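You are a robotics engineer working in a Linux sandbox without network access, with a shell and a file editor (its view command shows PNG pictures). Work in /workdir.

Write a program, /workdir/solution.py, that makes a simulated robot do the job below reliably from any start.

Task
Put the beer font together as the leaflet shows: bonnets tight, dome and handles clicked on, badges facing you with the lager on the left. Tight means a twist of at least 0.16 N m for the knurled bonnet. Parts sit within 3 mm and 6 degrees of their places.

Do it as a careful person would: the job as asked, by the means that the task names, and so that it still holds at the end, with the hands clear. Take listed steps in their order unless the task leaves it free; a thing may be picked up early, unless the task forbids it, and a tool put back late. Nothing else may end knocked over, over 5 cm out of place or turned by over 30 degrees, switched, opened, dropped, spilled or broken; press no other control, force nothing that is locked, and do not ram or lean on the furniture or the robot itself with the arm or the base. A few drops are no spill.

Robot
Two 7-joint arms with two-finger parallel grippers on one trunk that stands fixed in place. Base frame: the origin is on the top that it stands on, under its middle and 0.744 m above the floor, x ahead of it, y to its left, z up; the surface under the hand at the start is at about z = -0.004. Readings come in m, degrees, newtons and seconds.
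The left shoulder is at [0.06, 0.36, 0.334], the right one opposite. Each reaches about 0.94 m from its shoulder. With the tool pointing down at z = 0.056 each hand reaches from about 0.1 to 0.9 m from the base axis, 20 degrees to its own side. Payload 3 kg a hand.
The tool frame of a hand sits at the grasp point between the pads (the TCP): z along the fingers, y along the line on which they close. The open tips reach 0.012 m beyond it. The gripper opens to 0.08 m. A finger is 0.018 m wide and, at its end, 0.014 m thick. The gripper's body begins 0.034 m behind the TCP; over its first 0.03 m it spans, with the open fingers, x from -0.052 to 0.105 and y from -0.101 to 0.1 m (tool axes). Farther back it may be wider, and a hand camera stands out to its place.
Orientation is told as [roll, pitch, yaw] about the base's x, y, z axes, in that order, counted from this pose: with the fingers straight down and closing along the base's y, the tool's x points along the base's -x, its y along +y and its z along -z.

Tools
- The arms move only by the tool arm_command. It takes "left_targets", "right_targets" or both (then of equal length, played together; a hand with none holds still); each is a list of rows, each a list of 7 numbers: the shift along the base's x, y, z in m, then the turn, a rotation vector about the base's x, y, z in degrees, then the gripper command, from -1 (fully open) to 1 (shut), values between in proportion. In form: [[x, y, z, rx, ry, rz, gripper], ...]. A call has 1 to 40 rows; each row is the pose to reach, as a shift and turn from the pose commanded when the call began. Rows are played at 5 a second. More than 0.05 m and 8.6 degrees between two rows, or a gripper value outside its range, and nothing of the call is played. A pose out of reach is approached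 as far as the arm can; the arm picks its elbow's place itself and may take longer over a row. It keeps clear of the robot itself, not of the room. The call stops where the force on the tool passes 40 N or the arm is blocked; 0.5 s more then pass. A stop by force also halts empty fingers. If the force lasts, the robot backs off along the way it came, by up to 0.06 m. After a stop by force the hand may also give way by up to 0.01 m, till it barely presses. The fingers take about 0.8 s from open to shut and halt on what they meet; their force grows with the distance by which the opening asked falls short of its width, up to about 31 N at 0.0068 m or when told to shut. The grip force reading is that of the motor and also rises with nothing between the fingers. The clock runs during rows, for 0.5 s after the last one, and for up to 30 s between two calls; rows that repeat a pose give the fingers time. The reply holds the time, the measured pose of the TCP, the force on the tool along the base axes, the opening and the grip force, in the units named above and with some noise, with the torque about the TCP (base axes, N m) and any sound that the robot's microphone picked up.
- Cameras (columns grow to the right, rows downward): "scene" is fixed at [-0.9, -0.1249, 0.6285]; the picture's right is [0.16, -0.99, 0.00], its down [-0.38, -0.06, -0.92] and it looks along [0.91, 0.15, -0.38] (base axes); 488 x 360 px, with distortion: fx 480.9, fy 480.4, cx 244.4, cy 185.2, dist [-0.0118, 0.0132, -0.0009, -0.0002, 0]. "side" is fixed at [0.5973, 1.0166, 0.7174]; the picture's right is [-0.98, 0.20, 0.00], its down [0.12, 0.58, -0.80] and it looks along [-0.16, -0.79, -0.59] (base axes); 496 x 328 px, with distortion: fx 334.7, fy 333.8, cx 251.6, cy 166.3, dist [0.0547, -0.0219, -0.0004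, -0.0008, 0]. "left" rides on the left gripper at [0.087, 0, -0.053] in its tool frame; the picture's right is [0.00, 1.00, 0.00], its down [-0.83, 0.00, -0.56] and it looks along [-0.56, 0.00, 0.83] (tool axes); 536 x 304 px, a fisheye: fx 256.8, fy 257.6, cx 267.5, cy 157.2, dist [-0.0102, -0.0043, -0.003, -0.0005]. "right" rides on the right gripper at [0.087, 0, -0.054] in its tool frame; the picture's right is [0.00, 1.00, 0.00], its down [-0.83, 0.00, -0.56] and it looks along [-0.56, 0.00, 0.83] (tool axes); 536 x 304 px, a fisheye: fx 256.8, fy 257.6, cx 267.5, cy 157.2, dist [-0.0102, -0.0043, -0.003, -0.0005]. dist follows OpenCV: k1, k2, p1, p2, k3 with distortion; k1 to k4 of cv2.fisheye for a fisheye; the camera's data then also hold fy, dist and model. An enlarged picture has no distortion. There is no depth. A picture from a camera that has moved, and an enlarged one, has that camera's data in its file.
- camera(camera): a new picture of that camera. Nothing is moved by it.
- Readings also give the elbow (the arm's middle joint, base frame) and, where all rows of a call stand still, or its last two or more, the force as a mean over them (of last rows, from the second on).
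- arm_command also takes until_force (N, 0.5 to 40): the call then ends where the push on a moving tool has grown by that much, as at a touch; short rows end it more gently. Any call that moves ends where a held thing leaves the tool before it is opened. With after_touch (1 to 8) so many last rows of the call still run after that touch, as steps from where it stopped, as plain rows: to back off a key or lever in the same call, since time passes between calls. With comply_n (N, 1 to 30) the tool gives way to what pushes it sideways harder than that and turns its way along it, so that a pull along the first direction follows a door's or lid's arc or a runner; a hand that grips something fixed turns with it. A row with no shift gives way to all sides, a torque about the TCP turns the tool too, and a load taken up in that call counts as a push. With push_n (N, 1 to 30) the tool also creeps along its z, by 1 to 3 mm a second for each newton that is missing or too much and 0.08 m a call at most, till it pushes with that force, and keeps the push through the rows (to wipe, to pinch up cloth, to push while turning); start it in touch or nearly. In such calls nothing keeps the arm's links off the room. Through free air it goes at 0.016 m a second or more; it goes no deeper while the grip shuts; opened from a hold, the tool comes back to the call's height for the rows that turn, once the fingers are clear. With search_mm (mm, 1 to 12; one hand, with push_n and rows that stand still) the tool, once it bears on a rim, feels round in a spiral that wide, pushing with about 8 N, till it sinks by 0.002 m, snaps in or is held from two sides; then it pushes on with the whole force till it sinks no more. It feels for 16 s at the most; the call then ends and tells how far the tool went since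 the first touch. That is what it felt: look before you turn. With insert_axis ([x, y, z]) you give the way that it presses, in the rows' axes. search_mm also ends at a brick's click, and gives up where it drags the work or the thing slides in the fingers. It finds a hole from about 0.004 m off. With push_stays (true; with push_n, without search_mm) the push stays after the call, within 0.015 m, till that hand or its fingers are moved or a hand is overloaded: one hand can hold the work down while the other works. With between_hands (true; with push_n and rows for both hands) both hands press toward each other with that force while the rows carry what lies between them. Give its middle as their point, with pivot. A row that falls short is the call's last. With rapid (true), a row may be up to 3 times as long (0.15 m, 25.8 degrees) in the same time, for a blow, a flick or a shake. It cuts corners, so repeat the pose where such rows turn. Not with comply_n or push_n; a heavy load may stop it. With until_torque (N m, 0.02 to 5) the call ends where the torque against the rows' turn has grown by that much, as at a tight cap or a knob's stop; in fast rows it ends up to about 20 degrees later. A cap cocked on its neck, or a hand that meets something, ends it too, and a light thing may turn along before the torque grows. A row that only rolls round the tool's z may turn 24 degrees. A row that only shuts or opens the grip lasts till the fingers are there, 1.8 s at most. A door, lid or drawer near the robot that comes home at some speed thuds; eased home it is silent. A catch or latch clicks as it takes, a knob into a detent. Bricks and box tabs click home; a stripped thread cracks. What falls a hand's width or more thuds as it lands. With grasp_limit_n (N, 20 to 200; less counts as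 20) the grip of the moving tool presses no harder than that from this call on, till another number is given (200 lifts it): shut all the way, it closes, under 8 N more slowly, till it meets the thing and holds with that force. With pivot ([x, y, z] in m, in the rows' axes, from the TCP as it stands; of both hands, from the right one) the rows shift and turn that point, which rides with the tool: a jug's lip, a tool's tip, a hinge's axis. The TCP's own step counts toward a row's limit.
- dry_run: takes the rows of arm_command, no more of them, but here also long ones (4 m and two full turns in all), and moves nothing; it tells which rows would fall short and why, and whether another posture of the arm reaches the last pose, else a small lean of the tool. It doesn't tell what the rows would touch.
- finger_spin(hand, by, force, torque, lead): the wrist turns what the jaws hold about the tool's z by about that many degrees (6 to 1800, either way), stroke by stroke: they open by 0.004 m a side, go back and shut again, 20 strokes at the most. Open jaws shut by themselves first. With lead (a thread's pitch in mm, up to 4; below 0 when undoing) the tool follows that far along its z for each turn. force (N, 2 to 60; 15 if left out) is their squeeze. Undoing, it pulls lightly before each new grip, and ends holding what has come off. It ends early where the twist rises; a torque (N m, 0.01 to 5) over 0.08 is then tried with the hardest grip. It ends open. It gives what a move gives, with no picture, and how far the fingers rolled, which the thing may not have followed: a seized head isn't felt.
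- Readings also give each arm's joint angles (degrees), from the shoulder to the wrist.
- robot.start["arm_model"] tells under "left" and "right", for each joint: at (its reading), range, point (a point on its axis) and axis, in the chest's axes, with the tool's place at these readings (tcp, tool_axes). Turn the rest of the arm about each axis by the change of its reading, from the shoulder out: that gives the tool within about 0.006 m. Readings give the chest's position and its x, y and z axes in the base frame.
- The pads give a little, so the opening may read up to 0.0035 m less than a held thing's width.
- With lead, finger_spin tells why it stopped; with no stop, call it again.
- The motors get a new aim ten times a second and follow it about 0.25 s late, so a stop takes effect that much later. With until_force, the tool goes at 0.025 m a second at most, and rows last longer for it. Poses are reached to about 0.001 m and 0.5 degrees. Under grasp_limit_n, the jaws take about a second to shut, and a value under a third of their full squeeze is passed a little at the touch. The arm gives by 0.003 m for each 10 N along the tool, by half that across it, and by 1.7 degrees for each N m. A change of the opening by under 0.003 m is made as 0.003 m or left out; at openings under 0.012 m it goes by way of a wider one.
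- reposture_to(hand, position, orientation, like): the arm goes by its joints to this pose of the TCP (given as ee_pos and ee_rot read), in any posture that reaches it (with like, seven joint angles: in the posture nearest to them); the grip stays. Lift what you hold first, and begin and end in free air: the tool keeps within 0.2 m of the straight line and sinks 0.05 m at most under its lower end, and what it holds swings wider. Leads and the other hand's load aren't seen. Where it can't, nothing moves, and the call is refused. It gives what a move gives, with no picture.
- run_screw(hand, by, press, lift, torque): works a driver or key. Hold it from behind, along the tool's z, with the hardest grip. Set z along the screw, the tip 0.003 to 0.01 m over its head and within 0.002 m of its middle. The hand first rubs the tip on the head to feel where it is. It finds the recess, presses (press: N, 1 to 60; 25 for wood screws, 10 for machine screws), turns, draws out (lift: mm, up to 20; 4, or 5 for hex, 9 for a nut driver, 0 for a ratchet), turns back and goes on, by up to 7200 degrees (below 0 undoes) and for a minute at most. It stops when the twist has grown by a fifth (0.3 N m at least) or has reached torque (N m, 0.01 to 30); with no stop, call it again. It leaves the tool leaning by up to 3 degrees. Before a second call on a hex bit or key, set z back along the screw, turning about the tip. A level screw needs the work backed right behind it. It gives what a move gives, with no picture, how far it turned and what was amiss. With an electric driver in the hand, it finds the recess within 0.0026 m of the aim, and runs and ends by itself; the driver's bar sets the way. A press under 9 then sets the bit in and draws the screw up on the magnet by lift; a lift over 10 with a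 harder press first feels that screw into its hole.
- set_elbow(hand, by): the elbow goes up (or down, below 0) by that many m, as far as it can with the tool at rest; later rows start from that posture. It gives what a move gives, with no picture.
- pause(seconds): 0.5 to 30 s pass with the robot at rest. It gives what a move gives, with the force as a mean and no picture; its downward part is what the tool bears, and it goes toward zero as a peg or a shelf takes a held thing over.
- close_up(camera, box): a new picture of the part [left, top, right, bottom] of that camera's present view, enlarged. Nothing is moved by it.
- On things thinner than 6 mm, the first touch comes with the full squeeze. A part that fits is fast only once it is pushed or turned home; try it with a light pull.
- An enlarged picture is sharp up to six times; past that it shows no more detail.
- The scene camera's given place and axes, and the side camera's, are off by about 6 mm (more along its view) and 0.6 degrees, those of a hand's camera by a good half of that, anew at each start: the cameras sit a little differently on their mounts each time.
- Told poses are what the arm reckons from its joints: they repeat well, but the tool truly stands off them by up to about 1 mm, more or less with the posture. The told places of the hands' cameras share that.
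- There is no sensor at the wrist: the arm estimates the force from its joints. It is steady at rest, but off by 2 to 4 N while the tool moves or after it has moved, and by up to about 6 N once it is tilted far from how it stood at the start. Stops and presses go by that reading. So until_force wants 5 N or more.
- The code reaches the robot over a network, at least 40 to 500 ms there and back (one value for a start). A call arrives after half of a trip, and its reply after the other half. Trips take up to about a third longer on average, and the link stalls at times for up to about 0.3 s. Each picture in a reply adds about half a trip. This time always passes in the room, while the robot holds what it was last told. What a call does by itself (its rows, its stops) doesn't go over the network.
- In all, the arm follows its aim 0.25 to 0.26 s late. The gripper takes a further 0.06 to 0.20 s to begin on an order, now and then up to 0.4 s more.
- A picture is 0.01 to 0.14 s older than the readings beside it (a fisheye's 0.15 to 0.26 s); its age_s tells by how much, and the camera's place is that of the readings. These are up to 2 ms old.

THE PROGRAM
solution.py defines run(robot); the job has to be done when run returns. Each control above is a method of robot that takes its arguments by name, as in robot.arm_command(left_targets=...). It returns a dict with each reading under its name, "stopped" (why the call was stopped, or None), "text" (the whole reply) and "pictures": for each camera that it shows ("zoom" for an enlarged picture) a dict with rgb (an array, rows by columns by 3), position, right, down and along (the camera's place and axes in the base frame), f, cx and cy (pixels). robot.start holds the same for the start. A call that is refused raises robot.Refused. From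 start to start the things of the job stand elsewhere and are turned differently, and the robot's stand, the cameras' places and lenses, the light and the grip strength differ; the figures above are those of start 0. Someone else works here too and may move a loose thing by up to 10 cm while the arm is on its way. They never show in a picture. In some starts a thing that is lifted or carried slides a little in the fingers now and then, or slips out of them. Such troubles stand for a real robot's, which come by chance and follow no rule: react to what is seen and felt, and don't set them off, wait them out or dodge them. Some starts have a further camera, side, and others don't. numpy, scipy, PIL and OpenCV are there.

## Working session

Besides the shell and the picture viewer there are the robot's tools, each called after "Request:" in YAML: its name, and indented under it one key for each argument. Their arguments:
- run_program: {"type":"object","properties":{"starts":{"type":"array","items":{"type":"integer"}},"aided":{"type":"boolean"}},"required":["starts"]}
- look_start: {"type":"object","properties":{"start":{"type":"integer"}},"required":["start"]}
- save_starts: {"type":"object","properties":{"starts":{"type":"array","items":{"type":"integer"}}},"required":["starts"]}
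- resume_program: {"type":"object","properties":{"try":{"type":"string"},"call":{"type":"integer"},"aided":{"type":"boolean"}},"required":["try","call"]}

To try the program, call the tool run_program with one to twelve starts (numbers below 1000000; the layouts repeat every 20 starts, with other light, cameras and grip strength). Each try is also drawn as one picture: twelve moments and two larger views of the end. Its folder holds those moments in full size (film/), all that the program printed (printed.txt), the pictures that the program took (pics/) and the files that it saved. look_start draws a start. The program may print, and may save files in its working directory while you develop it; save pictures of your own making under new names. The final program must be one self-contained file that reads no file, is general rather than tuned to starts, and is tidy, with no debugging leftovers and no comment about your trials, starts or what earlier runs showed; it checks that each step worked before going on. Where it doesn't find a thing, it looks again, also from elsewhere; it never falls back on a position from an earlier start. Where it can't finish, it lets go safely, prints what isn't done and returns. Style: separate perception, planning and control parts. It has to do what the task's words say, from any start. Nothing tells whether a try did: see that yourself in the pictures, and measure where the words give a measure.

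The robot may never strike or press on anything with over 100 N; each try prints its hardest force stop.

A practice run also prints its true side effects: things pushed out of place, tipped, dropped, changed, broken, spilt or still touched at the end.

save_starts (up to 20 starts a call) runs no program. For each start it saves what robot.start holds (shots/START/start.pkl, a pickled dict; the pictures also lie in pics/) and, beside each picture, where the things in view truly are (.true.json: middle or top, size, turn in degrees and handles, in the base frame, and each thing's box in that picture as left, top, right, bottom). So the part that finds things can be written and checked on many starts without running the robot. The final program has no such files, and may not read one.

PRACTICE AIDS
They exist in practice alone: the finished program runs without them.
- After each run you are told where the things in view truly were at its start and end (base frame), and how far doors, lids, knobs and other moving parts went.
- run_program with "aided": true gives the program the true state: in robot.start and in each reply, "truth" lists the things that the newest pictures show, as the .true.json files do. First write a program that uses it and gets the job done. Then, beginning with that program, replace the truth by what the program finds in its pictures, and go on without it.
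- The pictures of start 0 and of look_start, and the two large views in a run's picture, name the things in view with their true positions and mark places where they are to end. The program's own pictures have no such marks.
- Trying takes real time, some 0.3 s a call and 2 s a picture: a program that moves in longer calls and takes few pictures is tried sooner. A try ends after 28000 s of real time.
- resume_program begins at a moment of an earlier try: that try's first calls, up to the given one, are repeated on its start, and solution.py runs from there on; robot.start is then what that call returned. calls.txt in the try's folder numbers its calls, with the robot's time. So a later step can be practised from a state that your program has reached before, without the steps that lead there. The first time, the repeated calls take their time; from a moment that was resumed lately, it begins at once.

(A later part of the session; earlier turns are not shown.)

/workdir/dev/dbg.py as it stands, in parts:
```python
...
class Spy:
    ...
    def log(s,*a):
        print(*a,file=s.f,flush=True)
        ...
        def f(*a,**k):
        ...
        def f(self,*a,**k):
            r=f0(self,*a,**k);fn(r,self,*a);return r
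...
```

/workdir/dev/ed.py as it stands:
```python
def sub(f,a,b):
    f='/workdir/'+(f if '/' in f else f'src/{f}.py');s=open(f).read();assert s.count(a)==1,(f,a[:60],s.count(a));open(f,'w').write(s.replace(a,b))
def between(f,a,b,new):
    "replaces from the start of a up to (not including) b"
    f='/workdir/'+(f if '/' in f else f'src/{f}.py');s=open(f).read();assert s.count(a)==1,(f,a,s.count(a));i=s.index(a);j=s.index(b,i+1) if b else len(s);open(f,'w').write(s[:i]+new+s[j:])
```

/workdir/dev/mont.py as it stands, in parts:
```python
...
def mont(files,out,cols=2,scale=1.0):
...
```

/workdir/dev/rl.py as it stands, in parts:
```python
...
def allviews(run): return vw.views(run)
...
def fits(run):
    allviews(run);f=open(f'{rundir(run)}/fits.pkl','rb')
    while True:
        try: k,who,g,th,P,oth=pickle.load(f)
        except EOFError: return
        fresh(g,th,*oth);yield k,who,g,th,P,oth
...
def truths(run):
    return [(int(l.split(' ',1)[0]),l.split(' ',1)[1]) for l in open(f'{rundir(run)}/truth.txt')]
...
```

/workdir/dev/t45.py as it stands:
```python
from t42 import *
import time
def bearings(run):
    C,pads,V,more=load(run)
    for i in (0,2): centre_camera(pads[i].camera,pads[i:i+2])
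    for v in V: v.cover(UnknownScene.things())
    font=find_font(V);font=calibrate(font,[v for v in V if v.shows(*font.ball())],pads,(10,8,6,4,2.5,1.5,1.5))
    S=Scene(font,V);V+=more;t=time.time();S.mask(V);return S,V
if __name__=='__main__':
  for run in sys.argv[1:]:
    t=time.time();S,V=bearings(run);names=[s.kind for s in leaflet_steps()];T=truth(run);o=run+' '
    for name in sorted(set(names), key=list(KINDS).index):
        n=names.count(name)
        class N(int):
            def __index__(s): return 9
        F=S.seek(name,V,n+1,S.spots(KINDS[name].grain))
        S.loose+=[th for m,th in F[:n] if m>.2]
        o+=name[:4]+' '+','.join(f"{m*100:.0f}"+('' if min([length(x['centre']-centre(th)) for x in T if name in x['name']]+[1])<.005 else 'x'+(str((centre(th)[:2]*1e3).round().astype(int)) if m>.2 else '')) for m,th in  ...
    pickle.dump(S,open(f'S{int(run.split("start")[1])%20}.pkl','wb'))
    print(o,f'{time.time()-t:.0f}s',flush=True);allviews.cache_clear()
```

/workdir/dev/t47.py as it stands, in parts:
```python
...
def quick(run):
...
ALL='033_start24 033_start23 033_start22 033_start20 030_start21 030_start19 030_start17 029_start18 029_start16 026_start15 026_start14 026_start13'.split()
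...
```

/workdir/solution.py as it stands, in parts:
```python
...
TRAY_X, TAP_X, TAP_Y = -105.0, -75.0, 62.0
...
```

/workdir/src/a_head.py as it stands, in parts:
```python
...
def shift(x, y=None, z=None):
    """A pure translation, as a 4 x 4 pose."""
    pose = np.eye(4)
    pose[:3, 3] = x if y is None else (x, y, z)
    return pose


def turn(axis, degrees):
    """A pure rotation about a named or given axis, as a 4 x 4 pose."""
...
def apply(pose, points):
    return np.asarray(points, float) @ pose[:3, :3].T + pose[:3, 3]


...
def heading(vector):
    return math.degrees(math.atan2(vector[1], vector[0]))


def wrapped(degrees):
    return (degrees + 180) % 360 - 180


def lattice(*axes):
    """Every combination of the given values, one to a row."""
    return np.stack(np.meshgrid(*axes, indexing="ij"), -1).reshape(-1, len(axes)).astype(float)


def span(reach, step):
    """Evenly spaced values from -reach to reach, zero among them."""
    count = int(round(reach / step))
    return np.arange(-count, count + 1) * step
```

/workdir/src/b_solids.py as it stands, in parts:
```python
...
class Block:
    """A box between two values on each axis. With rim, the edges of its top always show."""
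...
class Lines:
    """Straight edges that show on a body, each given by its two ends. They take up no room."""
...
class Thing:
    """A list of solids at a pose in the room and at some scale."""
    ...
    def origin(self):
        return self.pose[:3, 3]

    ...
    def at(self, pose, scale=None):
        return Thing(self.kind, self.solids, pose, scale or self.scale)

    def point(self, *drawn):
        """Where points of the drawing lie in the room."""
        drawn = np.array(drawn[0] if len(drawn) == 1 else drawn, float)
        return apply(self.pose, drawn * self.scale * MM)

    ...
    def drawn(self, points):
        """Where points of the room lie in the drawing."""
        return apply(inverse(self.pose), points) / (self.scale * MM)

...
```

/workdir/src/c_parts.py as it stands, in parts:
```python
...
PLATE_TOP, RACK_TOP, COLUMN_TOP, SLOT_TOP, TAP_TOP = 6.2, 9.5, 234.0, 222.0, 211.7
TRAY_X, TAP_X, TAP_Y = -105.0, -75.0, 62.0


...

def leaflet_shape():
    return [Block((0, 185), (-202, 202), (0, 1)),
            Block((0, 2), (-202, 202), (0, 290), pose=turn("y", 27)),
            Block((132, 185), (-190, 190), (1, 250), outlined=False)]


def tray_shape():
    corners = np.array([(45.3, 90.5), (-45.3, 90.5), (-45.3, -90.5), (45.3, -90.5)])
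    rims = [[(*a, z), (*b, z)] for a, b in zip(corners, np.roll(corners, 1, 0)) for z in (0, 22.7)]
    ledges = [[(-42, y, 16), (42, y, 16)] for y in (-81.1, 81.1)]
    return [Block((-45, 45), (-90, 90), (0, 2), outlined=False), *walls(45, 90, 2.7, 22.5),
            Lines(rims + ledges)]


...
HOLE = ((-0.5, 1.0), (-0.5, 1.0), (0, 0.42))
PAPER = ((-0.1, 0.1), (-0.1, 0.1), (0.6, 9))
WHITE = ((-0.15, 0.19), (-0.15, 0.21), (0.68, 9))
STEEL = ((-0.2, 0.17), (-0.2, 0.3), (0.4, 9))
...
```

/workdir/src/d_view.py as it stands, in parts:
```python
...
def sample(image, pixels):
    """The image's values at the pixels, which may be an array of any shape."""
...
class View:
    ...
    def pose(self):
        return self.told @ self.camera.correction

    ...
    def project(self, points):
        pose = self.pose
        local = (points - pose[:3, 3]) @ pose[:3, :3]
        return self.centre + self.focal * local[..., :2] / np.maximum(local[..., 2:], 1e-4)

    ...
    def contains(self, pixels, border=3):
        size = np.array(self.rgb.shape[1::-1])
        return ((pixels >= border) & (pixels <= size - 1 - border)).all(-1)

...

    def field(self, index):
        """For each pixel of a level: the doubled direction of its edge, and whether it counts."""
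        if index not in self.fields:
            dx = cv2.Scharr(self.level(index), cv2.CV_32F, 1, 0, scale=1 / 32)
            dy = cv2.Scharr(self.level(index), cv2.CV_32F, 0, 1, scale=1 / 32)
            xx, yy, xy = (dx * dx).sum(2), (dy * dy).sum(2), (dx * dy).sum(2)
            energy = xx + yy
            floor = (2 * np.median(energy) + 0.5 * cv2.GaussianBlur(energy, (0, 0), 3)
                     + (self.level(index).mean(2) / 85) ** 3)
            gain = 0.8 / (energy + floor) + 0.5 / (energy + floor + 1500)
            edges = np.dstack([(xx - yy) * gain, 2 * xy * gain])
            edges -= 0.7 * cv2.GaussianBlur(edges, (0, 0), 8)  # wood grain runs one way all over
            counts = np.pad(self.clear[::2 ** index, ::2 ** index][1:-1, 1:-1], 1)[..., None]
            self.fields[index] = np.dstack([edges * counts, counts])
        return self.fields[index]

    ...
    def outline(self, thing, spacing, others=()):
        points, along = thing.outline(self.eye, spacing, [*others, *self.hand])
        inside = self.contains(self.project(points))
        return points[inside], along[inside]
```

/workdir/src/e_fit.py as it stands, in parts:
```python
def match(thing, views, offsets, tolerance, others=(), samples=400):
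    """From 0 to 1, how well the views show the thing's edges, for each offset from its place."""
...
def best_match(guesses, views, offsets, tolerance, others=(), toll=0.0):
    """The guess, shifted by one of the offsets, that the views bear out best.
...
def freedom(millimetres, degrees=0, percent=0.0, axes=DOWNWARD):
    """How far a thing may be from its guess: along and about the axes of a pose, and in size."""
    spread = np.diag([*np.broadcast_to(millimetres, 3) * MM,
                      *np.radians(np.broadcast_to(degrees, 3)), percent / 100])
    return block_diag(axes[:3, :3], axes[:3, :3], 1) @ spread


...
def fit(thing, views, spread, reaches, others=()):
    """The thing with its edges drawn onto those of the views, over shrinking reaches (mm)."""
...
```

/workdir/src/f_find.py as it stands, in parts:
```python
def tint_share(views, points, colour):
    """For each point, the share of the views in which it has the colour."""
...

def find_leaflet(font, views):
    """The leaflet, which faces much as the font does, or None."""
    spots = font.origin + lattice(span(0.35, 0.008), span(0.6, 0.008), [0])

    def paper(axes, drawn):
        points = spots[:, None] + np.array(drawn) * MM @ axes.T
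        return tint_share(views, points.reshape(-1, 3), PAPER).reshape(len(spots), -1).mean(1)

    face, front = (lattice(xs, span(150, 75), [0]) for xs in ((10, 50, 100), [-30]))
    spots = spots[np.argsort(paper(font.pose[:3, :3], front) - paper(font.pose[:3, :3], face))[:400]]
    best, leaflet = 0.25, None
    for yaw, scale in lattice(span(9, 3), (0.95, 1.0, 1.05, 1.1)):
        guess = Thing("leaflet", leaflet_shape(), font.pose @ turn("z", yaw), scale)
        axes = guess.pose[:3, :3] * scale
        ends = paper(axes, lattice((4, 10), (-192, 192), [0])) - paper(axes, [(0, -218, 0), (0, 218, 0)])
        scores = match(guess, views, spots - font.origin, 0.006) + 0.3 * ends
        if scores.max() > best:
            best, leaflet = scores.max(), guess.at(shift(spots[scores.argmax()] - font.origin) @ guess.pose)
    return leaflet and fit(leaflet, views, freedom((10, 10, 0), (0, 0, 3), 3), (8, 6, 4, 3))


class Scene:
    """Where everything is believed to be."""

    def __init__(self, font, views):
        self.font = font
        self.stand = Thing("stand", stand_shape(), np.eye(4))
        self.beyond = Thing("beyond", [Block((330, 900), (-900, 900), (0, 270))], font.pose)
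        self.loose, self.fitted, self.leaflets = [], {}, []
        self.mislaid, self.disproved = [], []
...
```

View /workdir/v/a.png

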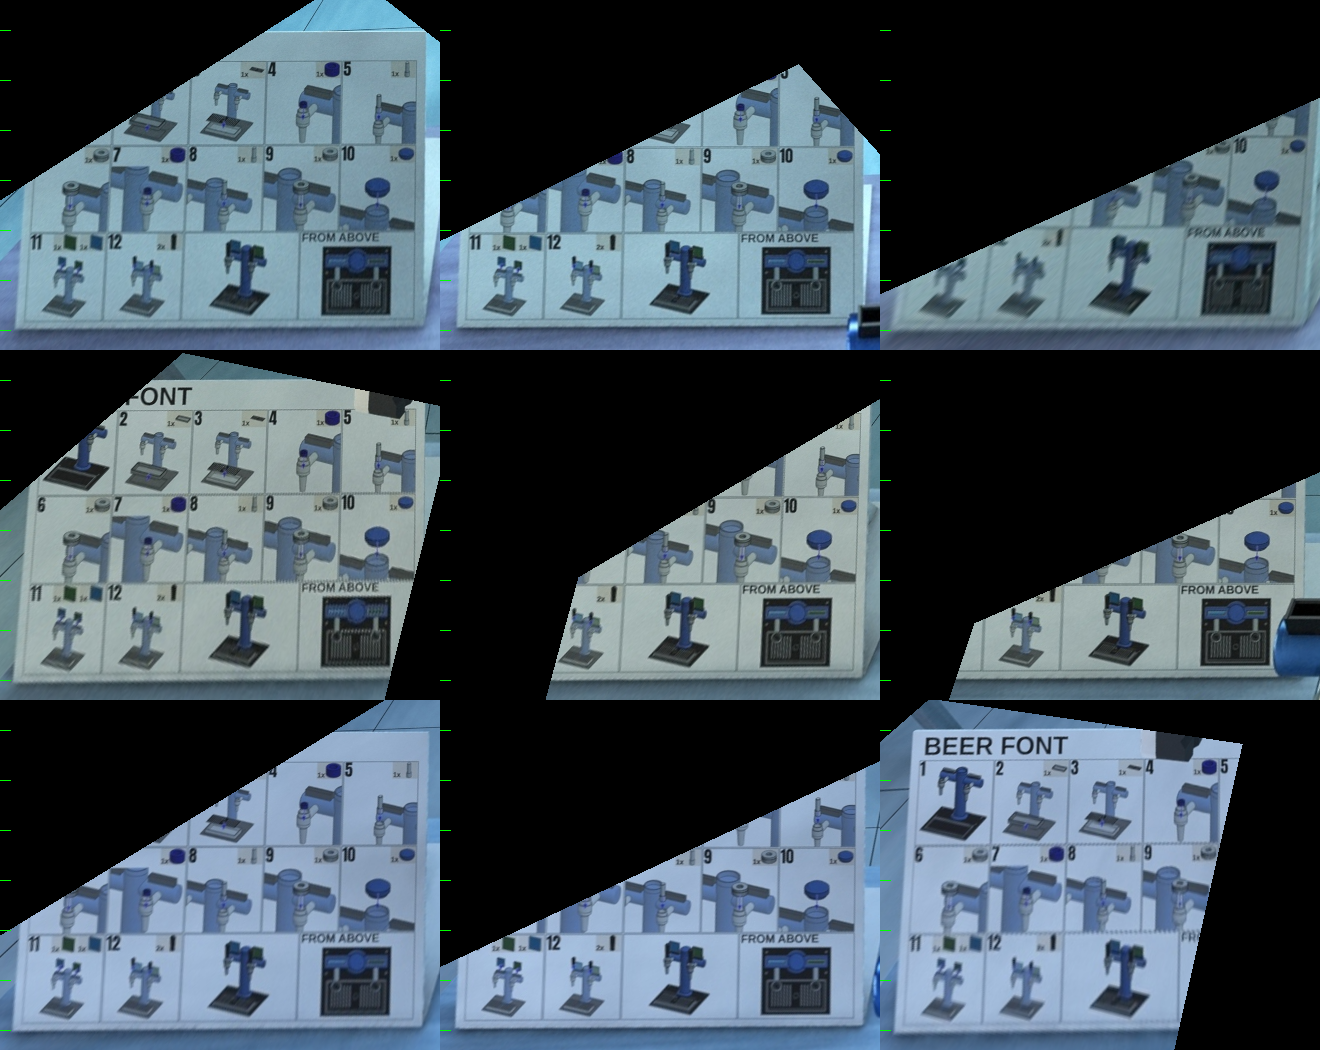

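```bash
cd /workdir/dev; export OMP_NUM_THREADS=1; cat > e1.py <<'E'
from ed import *
between('c_parts','def leaflet_shape():','def tray_shape():','''def on_leaflet(ys, zs):
    """Points of the leaflet's leaning face, given from the middle of the dark plan on it."""
    return apply(turn("y", LEAFLET_LEAN) @ shift(-0.3, -135, 49), lattice([0], ys, zs))


def leaflet_shape():
    plan = on_leaflet((-34.5, 34.5), (-34.5, 34.5))
    return [Block((0, 185), (-202, 202), (0, 1)),
            Block((0, 2), (-202, 202), (0, 305), pose=turn("y", LEAFLET_LEAN)),
            Block((150, 185), (-190, 190), (1, 255), outlined=False),
            Lines(plan[[(0, 1), (1, 3), (3, 2), (2, 0)], :])]


''')
sub('c_parts','TRAY_X, TAP_X, TAP_Y = -105.0, -75.0, 62.0','TRAY_X, TAP_X, TAP_Y = -105.0, -75.0, 62.0\nLEAFLET_LEAN = 30')
sub('c_parts','PAPER = ((-0.1, 0.1), (-0.1, 0.1), (0.6, 9))\n','')
between('f_find','def find_leaflet','class Scene','''def find_leaflet(font, views):
    """The leaflet, which faces much as the font does, by the dark plan on it and by its outline."""
    guess = Thing("leaflet", leaflet_shape(), font.pose)
    offsets = lattice(span(0.5, 0.007), span(0.7, 0.007), [0])

    def dark(ys, zs):
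        points = guess.point(on_leaflet(ys, zs)) + offsets[:, None]
        return tint_share(views, points.reshape(-1, 3), DARK).reshape(len(offsets), -1).mean(1)

    contrast = dark(span(24, 24), span(24, 24)) - dark((-46, 46), span(24, 24))
    likely = np.argsort(-contrast)[:400]
    plan, best = guess.point(on_leaflet([0], [0]))[0], (0.0, None)
    for yaw, scale in lattice(span(12, 2), 1.02 + span(0.09, 0.03)):
        tried = guess.at(font.pose @ turn("z", yaw), scale)
        moves = offsets[likely] + (plan - tried.point(on_leaflet([0], [0]))) * [1, 1, 0]
        scores = match(tried, views, moves, 0.006) + 0.3 * contrast[likely]
        if scores.max() > best[0]:
            best = scores.max(), tried.at(shift(moves[scores.argmax()]) @ tried.pose)
    return fit(best[1], views, freedom((10, 10, 0), (0, 0, 3), 3), (8, 6, 4, 3))


''')
E
python e1.py; cd ..; sed -i 's/\bHOLE\b/DARK/g' src/*.py; grep -n "DARK" src/*.py; cat dev/ed.py; head -20 dev/t42.py; cat dev/build.sh
cat > dev/t49.py <<'E'
from t47 import *
for run in sys.argv[1:] or ALL:
    font,l,pads,V,more=quick(run);t=time.time()
    S=Scene(font,V);f=S.leaflets[0]
    print(run,(l.drawn(f.origin)).round(),round(f.scale/l.scale,3),round(wrapped(heading(f.pose[:3,0])-heading(l.pose[:3,0])),1),match(f,V,np.zeros((1,3)),.003).round(2),match(l,V,np.zeros((1,3)),.003).round(2),round(time.time()-t,1),flush=True);allviews.cache_clear()
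E
dev/build.sh dev/dbg.py; cd dev; (python t49.py 033_start24 033_start23 033_start22 033_start20 030_start21 030_start19 & python t49.py 030_start17 029_start18 029_start16 026_start15 026_start14 026_start13; wait)
```

```text
src/c_parts.py:111:DARK = ((-0.5, 1.0), (-0.5, 1.0), (0, 0.42))
src/f_find.py:39:            likely = likely[tint_share(views, likely + height * UP, DARK) > 0.34]
src/f_find.py:204:        return tint_share(views, points.reshape(-1, 3), DARK).reshape(len(offsets), -1).mean(1)
def sub(f,a,b):
    f='/workdir/'+(f if '/' in f else f'src/{f}.py');s=open(f).read();assert s.count(a)==1,(f,a[:60],s.count(a));open(f,'w').write(s.replace(a,b))
def between(f,a,b,new):
    "replaces from the start of a up to (not including) b"
    f='/workdir/'+(f if '/' in f else f'src/{f}.py');s=open(f).read();assert s.count(a)==1,(f,a,s.count(a));i=s.index(a);j=s.index(b,i+1) if b else len(s);open(f,'w').write(s[:i]+new+s[j:])
from rl import *
from mont import mont
import sys
np.set_printoptions(suppress=True,precision=2,linewidth=170)
def show(c): return np.r_[c.correction[:3,3]*1e3,np.degrees(difference(np.eye(4),c.correction)[3:])]
def load(run):
    D=allviews(run);C={s:Cam() for s in SIDES};V=[unpack(D[n],C[D[n]['side']]) for n in sorted(D)[:36]]
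    for v in V[:4]: v.hand=[]
    return C,V[:4],V[4:28],V[28:]
if __name__=='__main__':
    C,pads,V,more=load(sys.argv[1])
    for i in (0,2): centre_camera(pads[i].camera,pads[i:i+2]);print(pads[i].side,show(pads[i].camera))
    for v in V: v.cover(UnknownScene.things())
    font=find_font(V);print(font.origin*1e3,font.scale);FV=[v for v in V if v.shows(*font.ball())]
    for k in range(3):
        font=calibrate(font,FV,pads,(10,8,6,4,2.5,1.5,1.5));print(font.origin*1e3,font.scale,[show(c) for c in C.values()],[round(grade(font,[v for v in FV if v.side==s],.001),2) for s in SIDES])
        if k==0:
            ims=[cv2.resize(draw(v,[pads_in(v)],.0008),(300,300),interpolation=cv2.INTER_AREA) for v in pads]
            ims+=[zoom(v,font,(-50,0,100),.17,300) for v in FV if v.side=='left' and v.shows(font.ball()[0],0.03)][:4]
    mont(ims,'../v/a.png',4)
#!/bin/bash
cd /workdir; cat src/*.py "$@" > solution.py; python3 -m py_compile solution.py; rm -rf __pycache__
033_start24 [1. 1. 4.] 1.008 0.2 [0.54] [0.47] 6.3
033_start23 [1. 2. 3.] 0.957 0.2 [0.42] [0.53] 6.0
030_start17 [ 182. -702.    4.] 0.997 -2.1 [0.22] [0.48] 5.7
033_start22 [ 1. -9.  4.] 0.955 -0.1 [0.55] [0.45] 6.2
029_start18 [1. 1. 4.] 1.006 0.4 [0.54] [0.49] 6.1
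029_start16 [1. 3. 3.] 1.007 -0.1 [0.52] [0.47] 5.8
033_start20 [1. 1. 4.] 0.995 0.1 [0.61] [0.5] 5.8
030_start21 [ 255. -500.    3.] 0.95 4.8 [0.45] [0.64] 5.9
026_start15 [1. 1. 3.] 0.956 -0.3 [0.44] [0.49] 6.1
030_start19 [ 0. -0.  4.] 0.957 0.5 [0.48] [0.51] 6.4
026_start14 [-1.  2.  4.] 0.959 0.0 [0.38] [0.44] 6.0
026_start13 [ 218. -474.    3.] 0.967 0.3 [0.5] [0.49] 5.9
```

```bash
cd /workdir/dev; export OMP_NUM_THREADS=1; cat > t48.py <<'E'
from t47 import *
ims=[]
for run in ('030_start17','030_start21','026_start13'):
    font,l,pads,V,more=quick(run)
    W=sorted(V,key=lambda v:-len(v.outline(l,.01)[0]))[:3]
    print(run,font.origin[2],l.origin[2],tint_share(V,l.point(on_leaflet(span(24,24),span(24,24))),DARK),tint_share(V,l.point(on_leaflet((-46,46),span(24,24))),DARK))
    for v in W:
        zs=np.arange(330,-20,-1.);ys=np.arange(220,-220,-1.)
        P=lattice([0],ys,zs);P=l.point(apply(turn('y',30),P))
        px=v.project(P);im=sample(v.rgb,px)*v.contains(px)[:,None];im=np.ascontiguousarray(im.reshape(len(ys),len(zs),3).transpose(1,0,2)[...,::-1]).astype(np.uint8)
        for z in range(0,330,50): cv2.line(im,(0,330-z),(10,330-z),(0,255,0),1)
        cv2.rectangle(im,(18,25),(422,330),(0,255,0),1)
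        ims.append(im)
    print([x for k,r in truths(run)[:30] for x in eval(r) if 'leaflet' in x['name']][0])
mont(ims,'../v/a.png',3)
E
python t48.py
```

```text
030_start17 -0.0037864433417472885 -0.0077565191451106075 [0.96 0.85 0.85 0.96 0.96 0.24 0.95 0.81 0.81] [0. 0. 0. 0. 0. 0.]
{'name': 'font leaflet', 'centre': [0.573, 0.25, 0.13], 'size': [0.423, 0.194, 0.267], 'yaw': -86.0, 'tilt': 0, 'foot_top_z': [-0.003, 0.264]}
030_start21 -0.004621123680244524 -0.008338839973943246 [0.19 0.11 0.32 0.74 0.21 0.   0.36 0.24 0.36] [0. 0. 0. 0. 0. 0.]
{'name': 'font leaflet', 'centre': [0.587, 0.245, 0.133], 'size': [0.434, 0.199, 0.274], 'yaw': -94.0, 'tilt': 0, 'foot_top_z': [-0.004, 0.27]}
026_start13 -0.010484256717817666 -0.013940546427657532 [0.95 0.68 0.81 0.95 0.81 0.   0.94 0.   0.27] [0.14 0.   0.   0.   0.   0.  ]
{'name': 'font leaflet', 'centre': [0.551, 0.513, 0.116], 'size': [0.399, 0.183, 0.252], 'yaw': -84.0, 'tilt': 0, 'foot_top_z': [-0.01, 0.242]}
```

View /workdir/v/a.png

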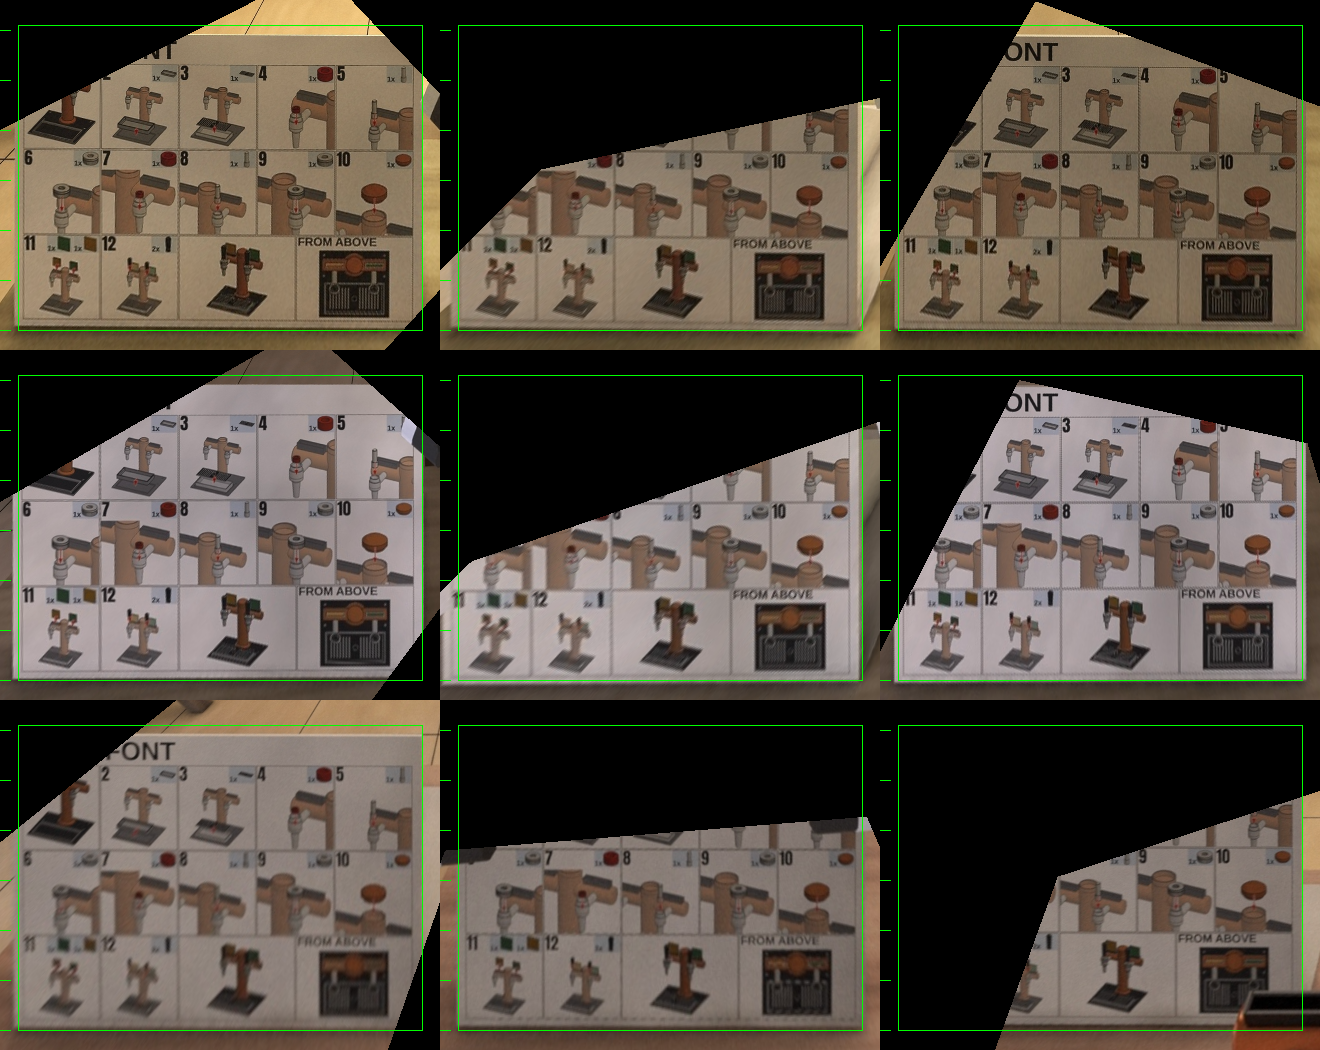

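```bash
cd /workdir/dev; export OMP_NUM_THREADS=1; cat > e1.py <<'E'
from ed import *
between('c_parts','def on_leaflet(','def tray_shape():','''def on_leaflet(ys, zs):
    """Points of the leaflet's leaning face, given from the middle of the dark plan on it."""
    return apply(turn("y", LEAFLET_LEAN) @ shift(-0.3, -135, 45), lattice([0], ys, zs))


def leaflet_shape():
    plan = on_leaflet((-34.5, 34.5), (-34, 34))
    return [Block((0, 185), (-202, 202), (0, 1)),
            Block((0, 2), (-202, 202), (0, 293), pose=turn("y", LEAFLET_LEAN)),
            Block((148, 185), (-190, 190), (1, 248), outlined=False),
            Lines(plan[[(0, 1), (1, 3), (3, 2), (2, 0)], :])]


''')
between('f_find','def find_leaflet','class Scene','''def find_leaflet(font, views):
    """The leaflet, which faces much as the font does, by the dark plan on it and by its outline."""
    guess = Thing("leaflet", leaflet_shape(), font.pose)
    offsets = lattice(span(0.5, 0.007), span(0.7, 0.007), [0])

    def shade(ys):
        points = guess.point(on_leaflet(ys, (-24, -10, 5))) + offsets[:, None]
        total, seen = sum(view.shade(points) for view in views).sum(2)
        return total / (seen + 2)

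    paper = np.min([shade([y]) for y in (-46, 46, 70, 160)], 0)
    contrast = np.minimum(paper - np.max([shade([y]) for y in span(28, 28)], 0), 0.6)
    likely = np.argsort(-contrast)[:400]
    plan, guesses = guess.point(on_leaflet([0], [0]))[0], []
    for yaw, scale in lattice(span(12, 2), 1.02 + span(0.09, 0.03)):
        tried = guess.at(font.pose @ turn("z", yaw), scale)
        moves = offsets[likely] + (plan - tried.point(on_leaflet([0], [0]))) * [1, 1, 0]
        scores = match(tried, views, moves, 0.006) + 0.6 * contrast[likely]
        guesses.append((scores.max(), tried.at(shift(moves[scores.argmax()]) @ tried.pose)))
    return fit(max(guesses, key=lambda pair: pair[0])[1], views,
               freedom((10, 10, 0), (0, 0, 3), 3), (8, 6, 4, 3))


''')
sub('d_view','''    def field(self, index):''','''    def shade(self, points):
        """For each point: the logarithm of its brightness, if it is seen, and whether it is."""
        pixels = self.project(points)
        seen = self.seen(pixels) > 0.9
        brightness = (5.0 + sample(self.smooth, pixels).mean(-1)) / self.light
        return np.array([seen * np.log(brightness), seen])

    def field(self, index):''')
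E
python e1.py; cd ..; dev/build.sh dev/dbg.py; cd dev; (python t49.py 033_start24 033_start23 033_start22 033_start20 030_start21 030_start19 & python t49.py 030_start17 029_start18 029_start16 026_start15 026_start14 026_start13; wait)
```

```text
030_start17 [ 1.  1. -1.] 0.998 -0.1 [0.6] [0.6] 6.2
033_start24 [ 1.  1. -2.] 1.007 0.3 [0.57] [0.57] 6.4
029_start18 [ 1.  1. -1.] 1.006 0.4 [0.59] [0.61] 6.2
033_start23 [  1. -21.  -3.] 0.891 0.3 [0.51] [0.66] 6.2
029_start16 [-2.  2. -2.] 1.003 0.1 [0.51] [0.56] 6.6
033_start22 [ 1. -0. -1.] 0.998 0.2 [0.59] [0.61] 6.6
026_start15 [ 1.  2. -2.] 0.998 -0.3 [0.61] [0.59] 6.5
033_start20 [ 1.  1. -2.] 0.995 0.1 [0.68] [0.64] 6.6
026_start14 [-0. -2. -1.] 0.988 -0.1 [0.53] [0.55] 6.9
030_start21 [ 0. -0. -2.] 1.0 0.3 [0.76] [0.79] 7.0
026_start13 [ 2.  1. -2.] 1.002 -0.1 [0.61] [0.6] 6.9
030_start19 [ 0.  1. -1.] 1.005 0.5 [0.63] [0.64] 6.9
```

```bash
cd /workdir/dev; export OMP_NUM_THREADS=1; cat > e1.py <<'E'
from ed import *
between('f_find','    plan, guesses = guess.point(on_leaflet','class Scene','''    plan, fits = guess.point(on_leaflet([0], [0]))[0], []
    for scale in 1.02 + span(0.09, 0.03):
        guesses = []
        for yaw in span(12, 2):
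            tried = guess.at(font.pose @ turn("z", yaw), scale)
            moves = offsets[likely] + (plan - tried.point(on_leaflet([0], [0]))) * [1, 1, 0]
            scores = match(tried, views, moves, 0.006) + 0.6 * contrast[likely]
            guesses.append((scores.max(), tried.at(shift(moves[scores.argmax()]) @ tried.pose)))
        fits.append(fit(max(guesses, key=lambda pair: pair[0])[1], views,
                        freedom((10, 10, 0), (0, 0, 3), 3), (8, 6, 4, 3)))
    return best_match(fits, views, np.zeros((1, 3)), 0.003)


''')
E
python e1.py; cd ..; dev/build.sh dev/dbg.py; cd dev; (python t49.py 033_start24 033_start23 033_start22 033_start20 030_start21 030_start19 & python t49.py 030_start17 029_start18 029_start16 026_start15 026_start14 026_start13; wait)
```

```text
033_start24 [ 1.  1. -2.] 1.007 0.3 [0.57] [0.57] 7.6
030_start17 [ 1.  1. -1.] 0.998 -0.1 [0.6] [0.6] 7.7
033_start23 [ 1.  1. -3.] 1.001 0.3 [0.64] [0.66] 6.8
029_start18 [ 1.  1. -1.] 1.006 0.4 [0.59] [0.61] 7.2
033_start22 [ 1. -0. -1.] 0.998 0.2 [0.59] [0.61] 7.3
029_start16 [-1.  2. -2.] 1.002 0.4 [0.52] [0.56] 7.0
033_start20 [ 1.  0. -2.] 0.994 0.1 [0.68] [0.64] 7.2
026_start15 [ 1.  2. -2.] 0.998 -0.3 [0.61] [0.59] 7.2
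026_start14 [-1.  0. -1.] 0.999 0.0 [0.54] [0.55] 7.1
030_start21 [ 0. -0. -2.] 1.0 0.3 [0.76] [0.79] 7.4
030_start19 [ 0.  1. -1.] 1.005 0.5 [0.63] [0.64] 7.1
026_start13 [ 2.  1. -2.] 1.002 -0.1 [0.61] [0.6] 7.1
```

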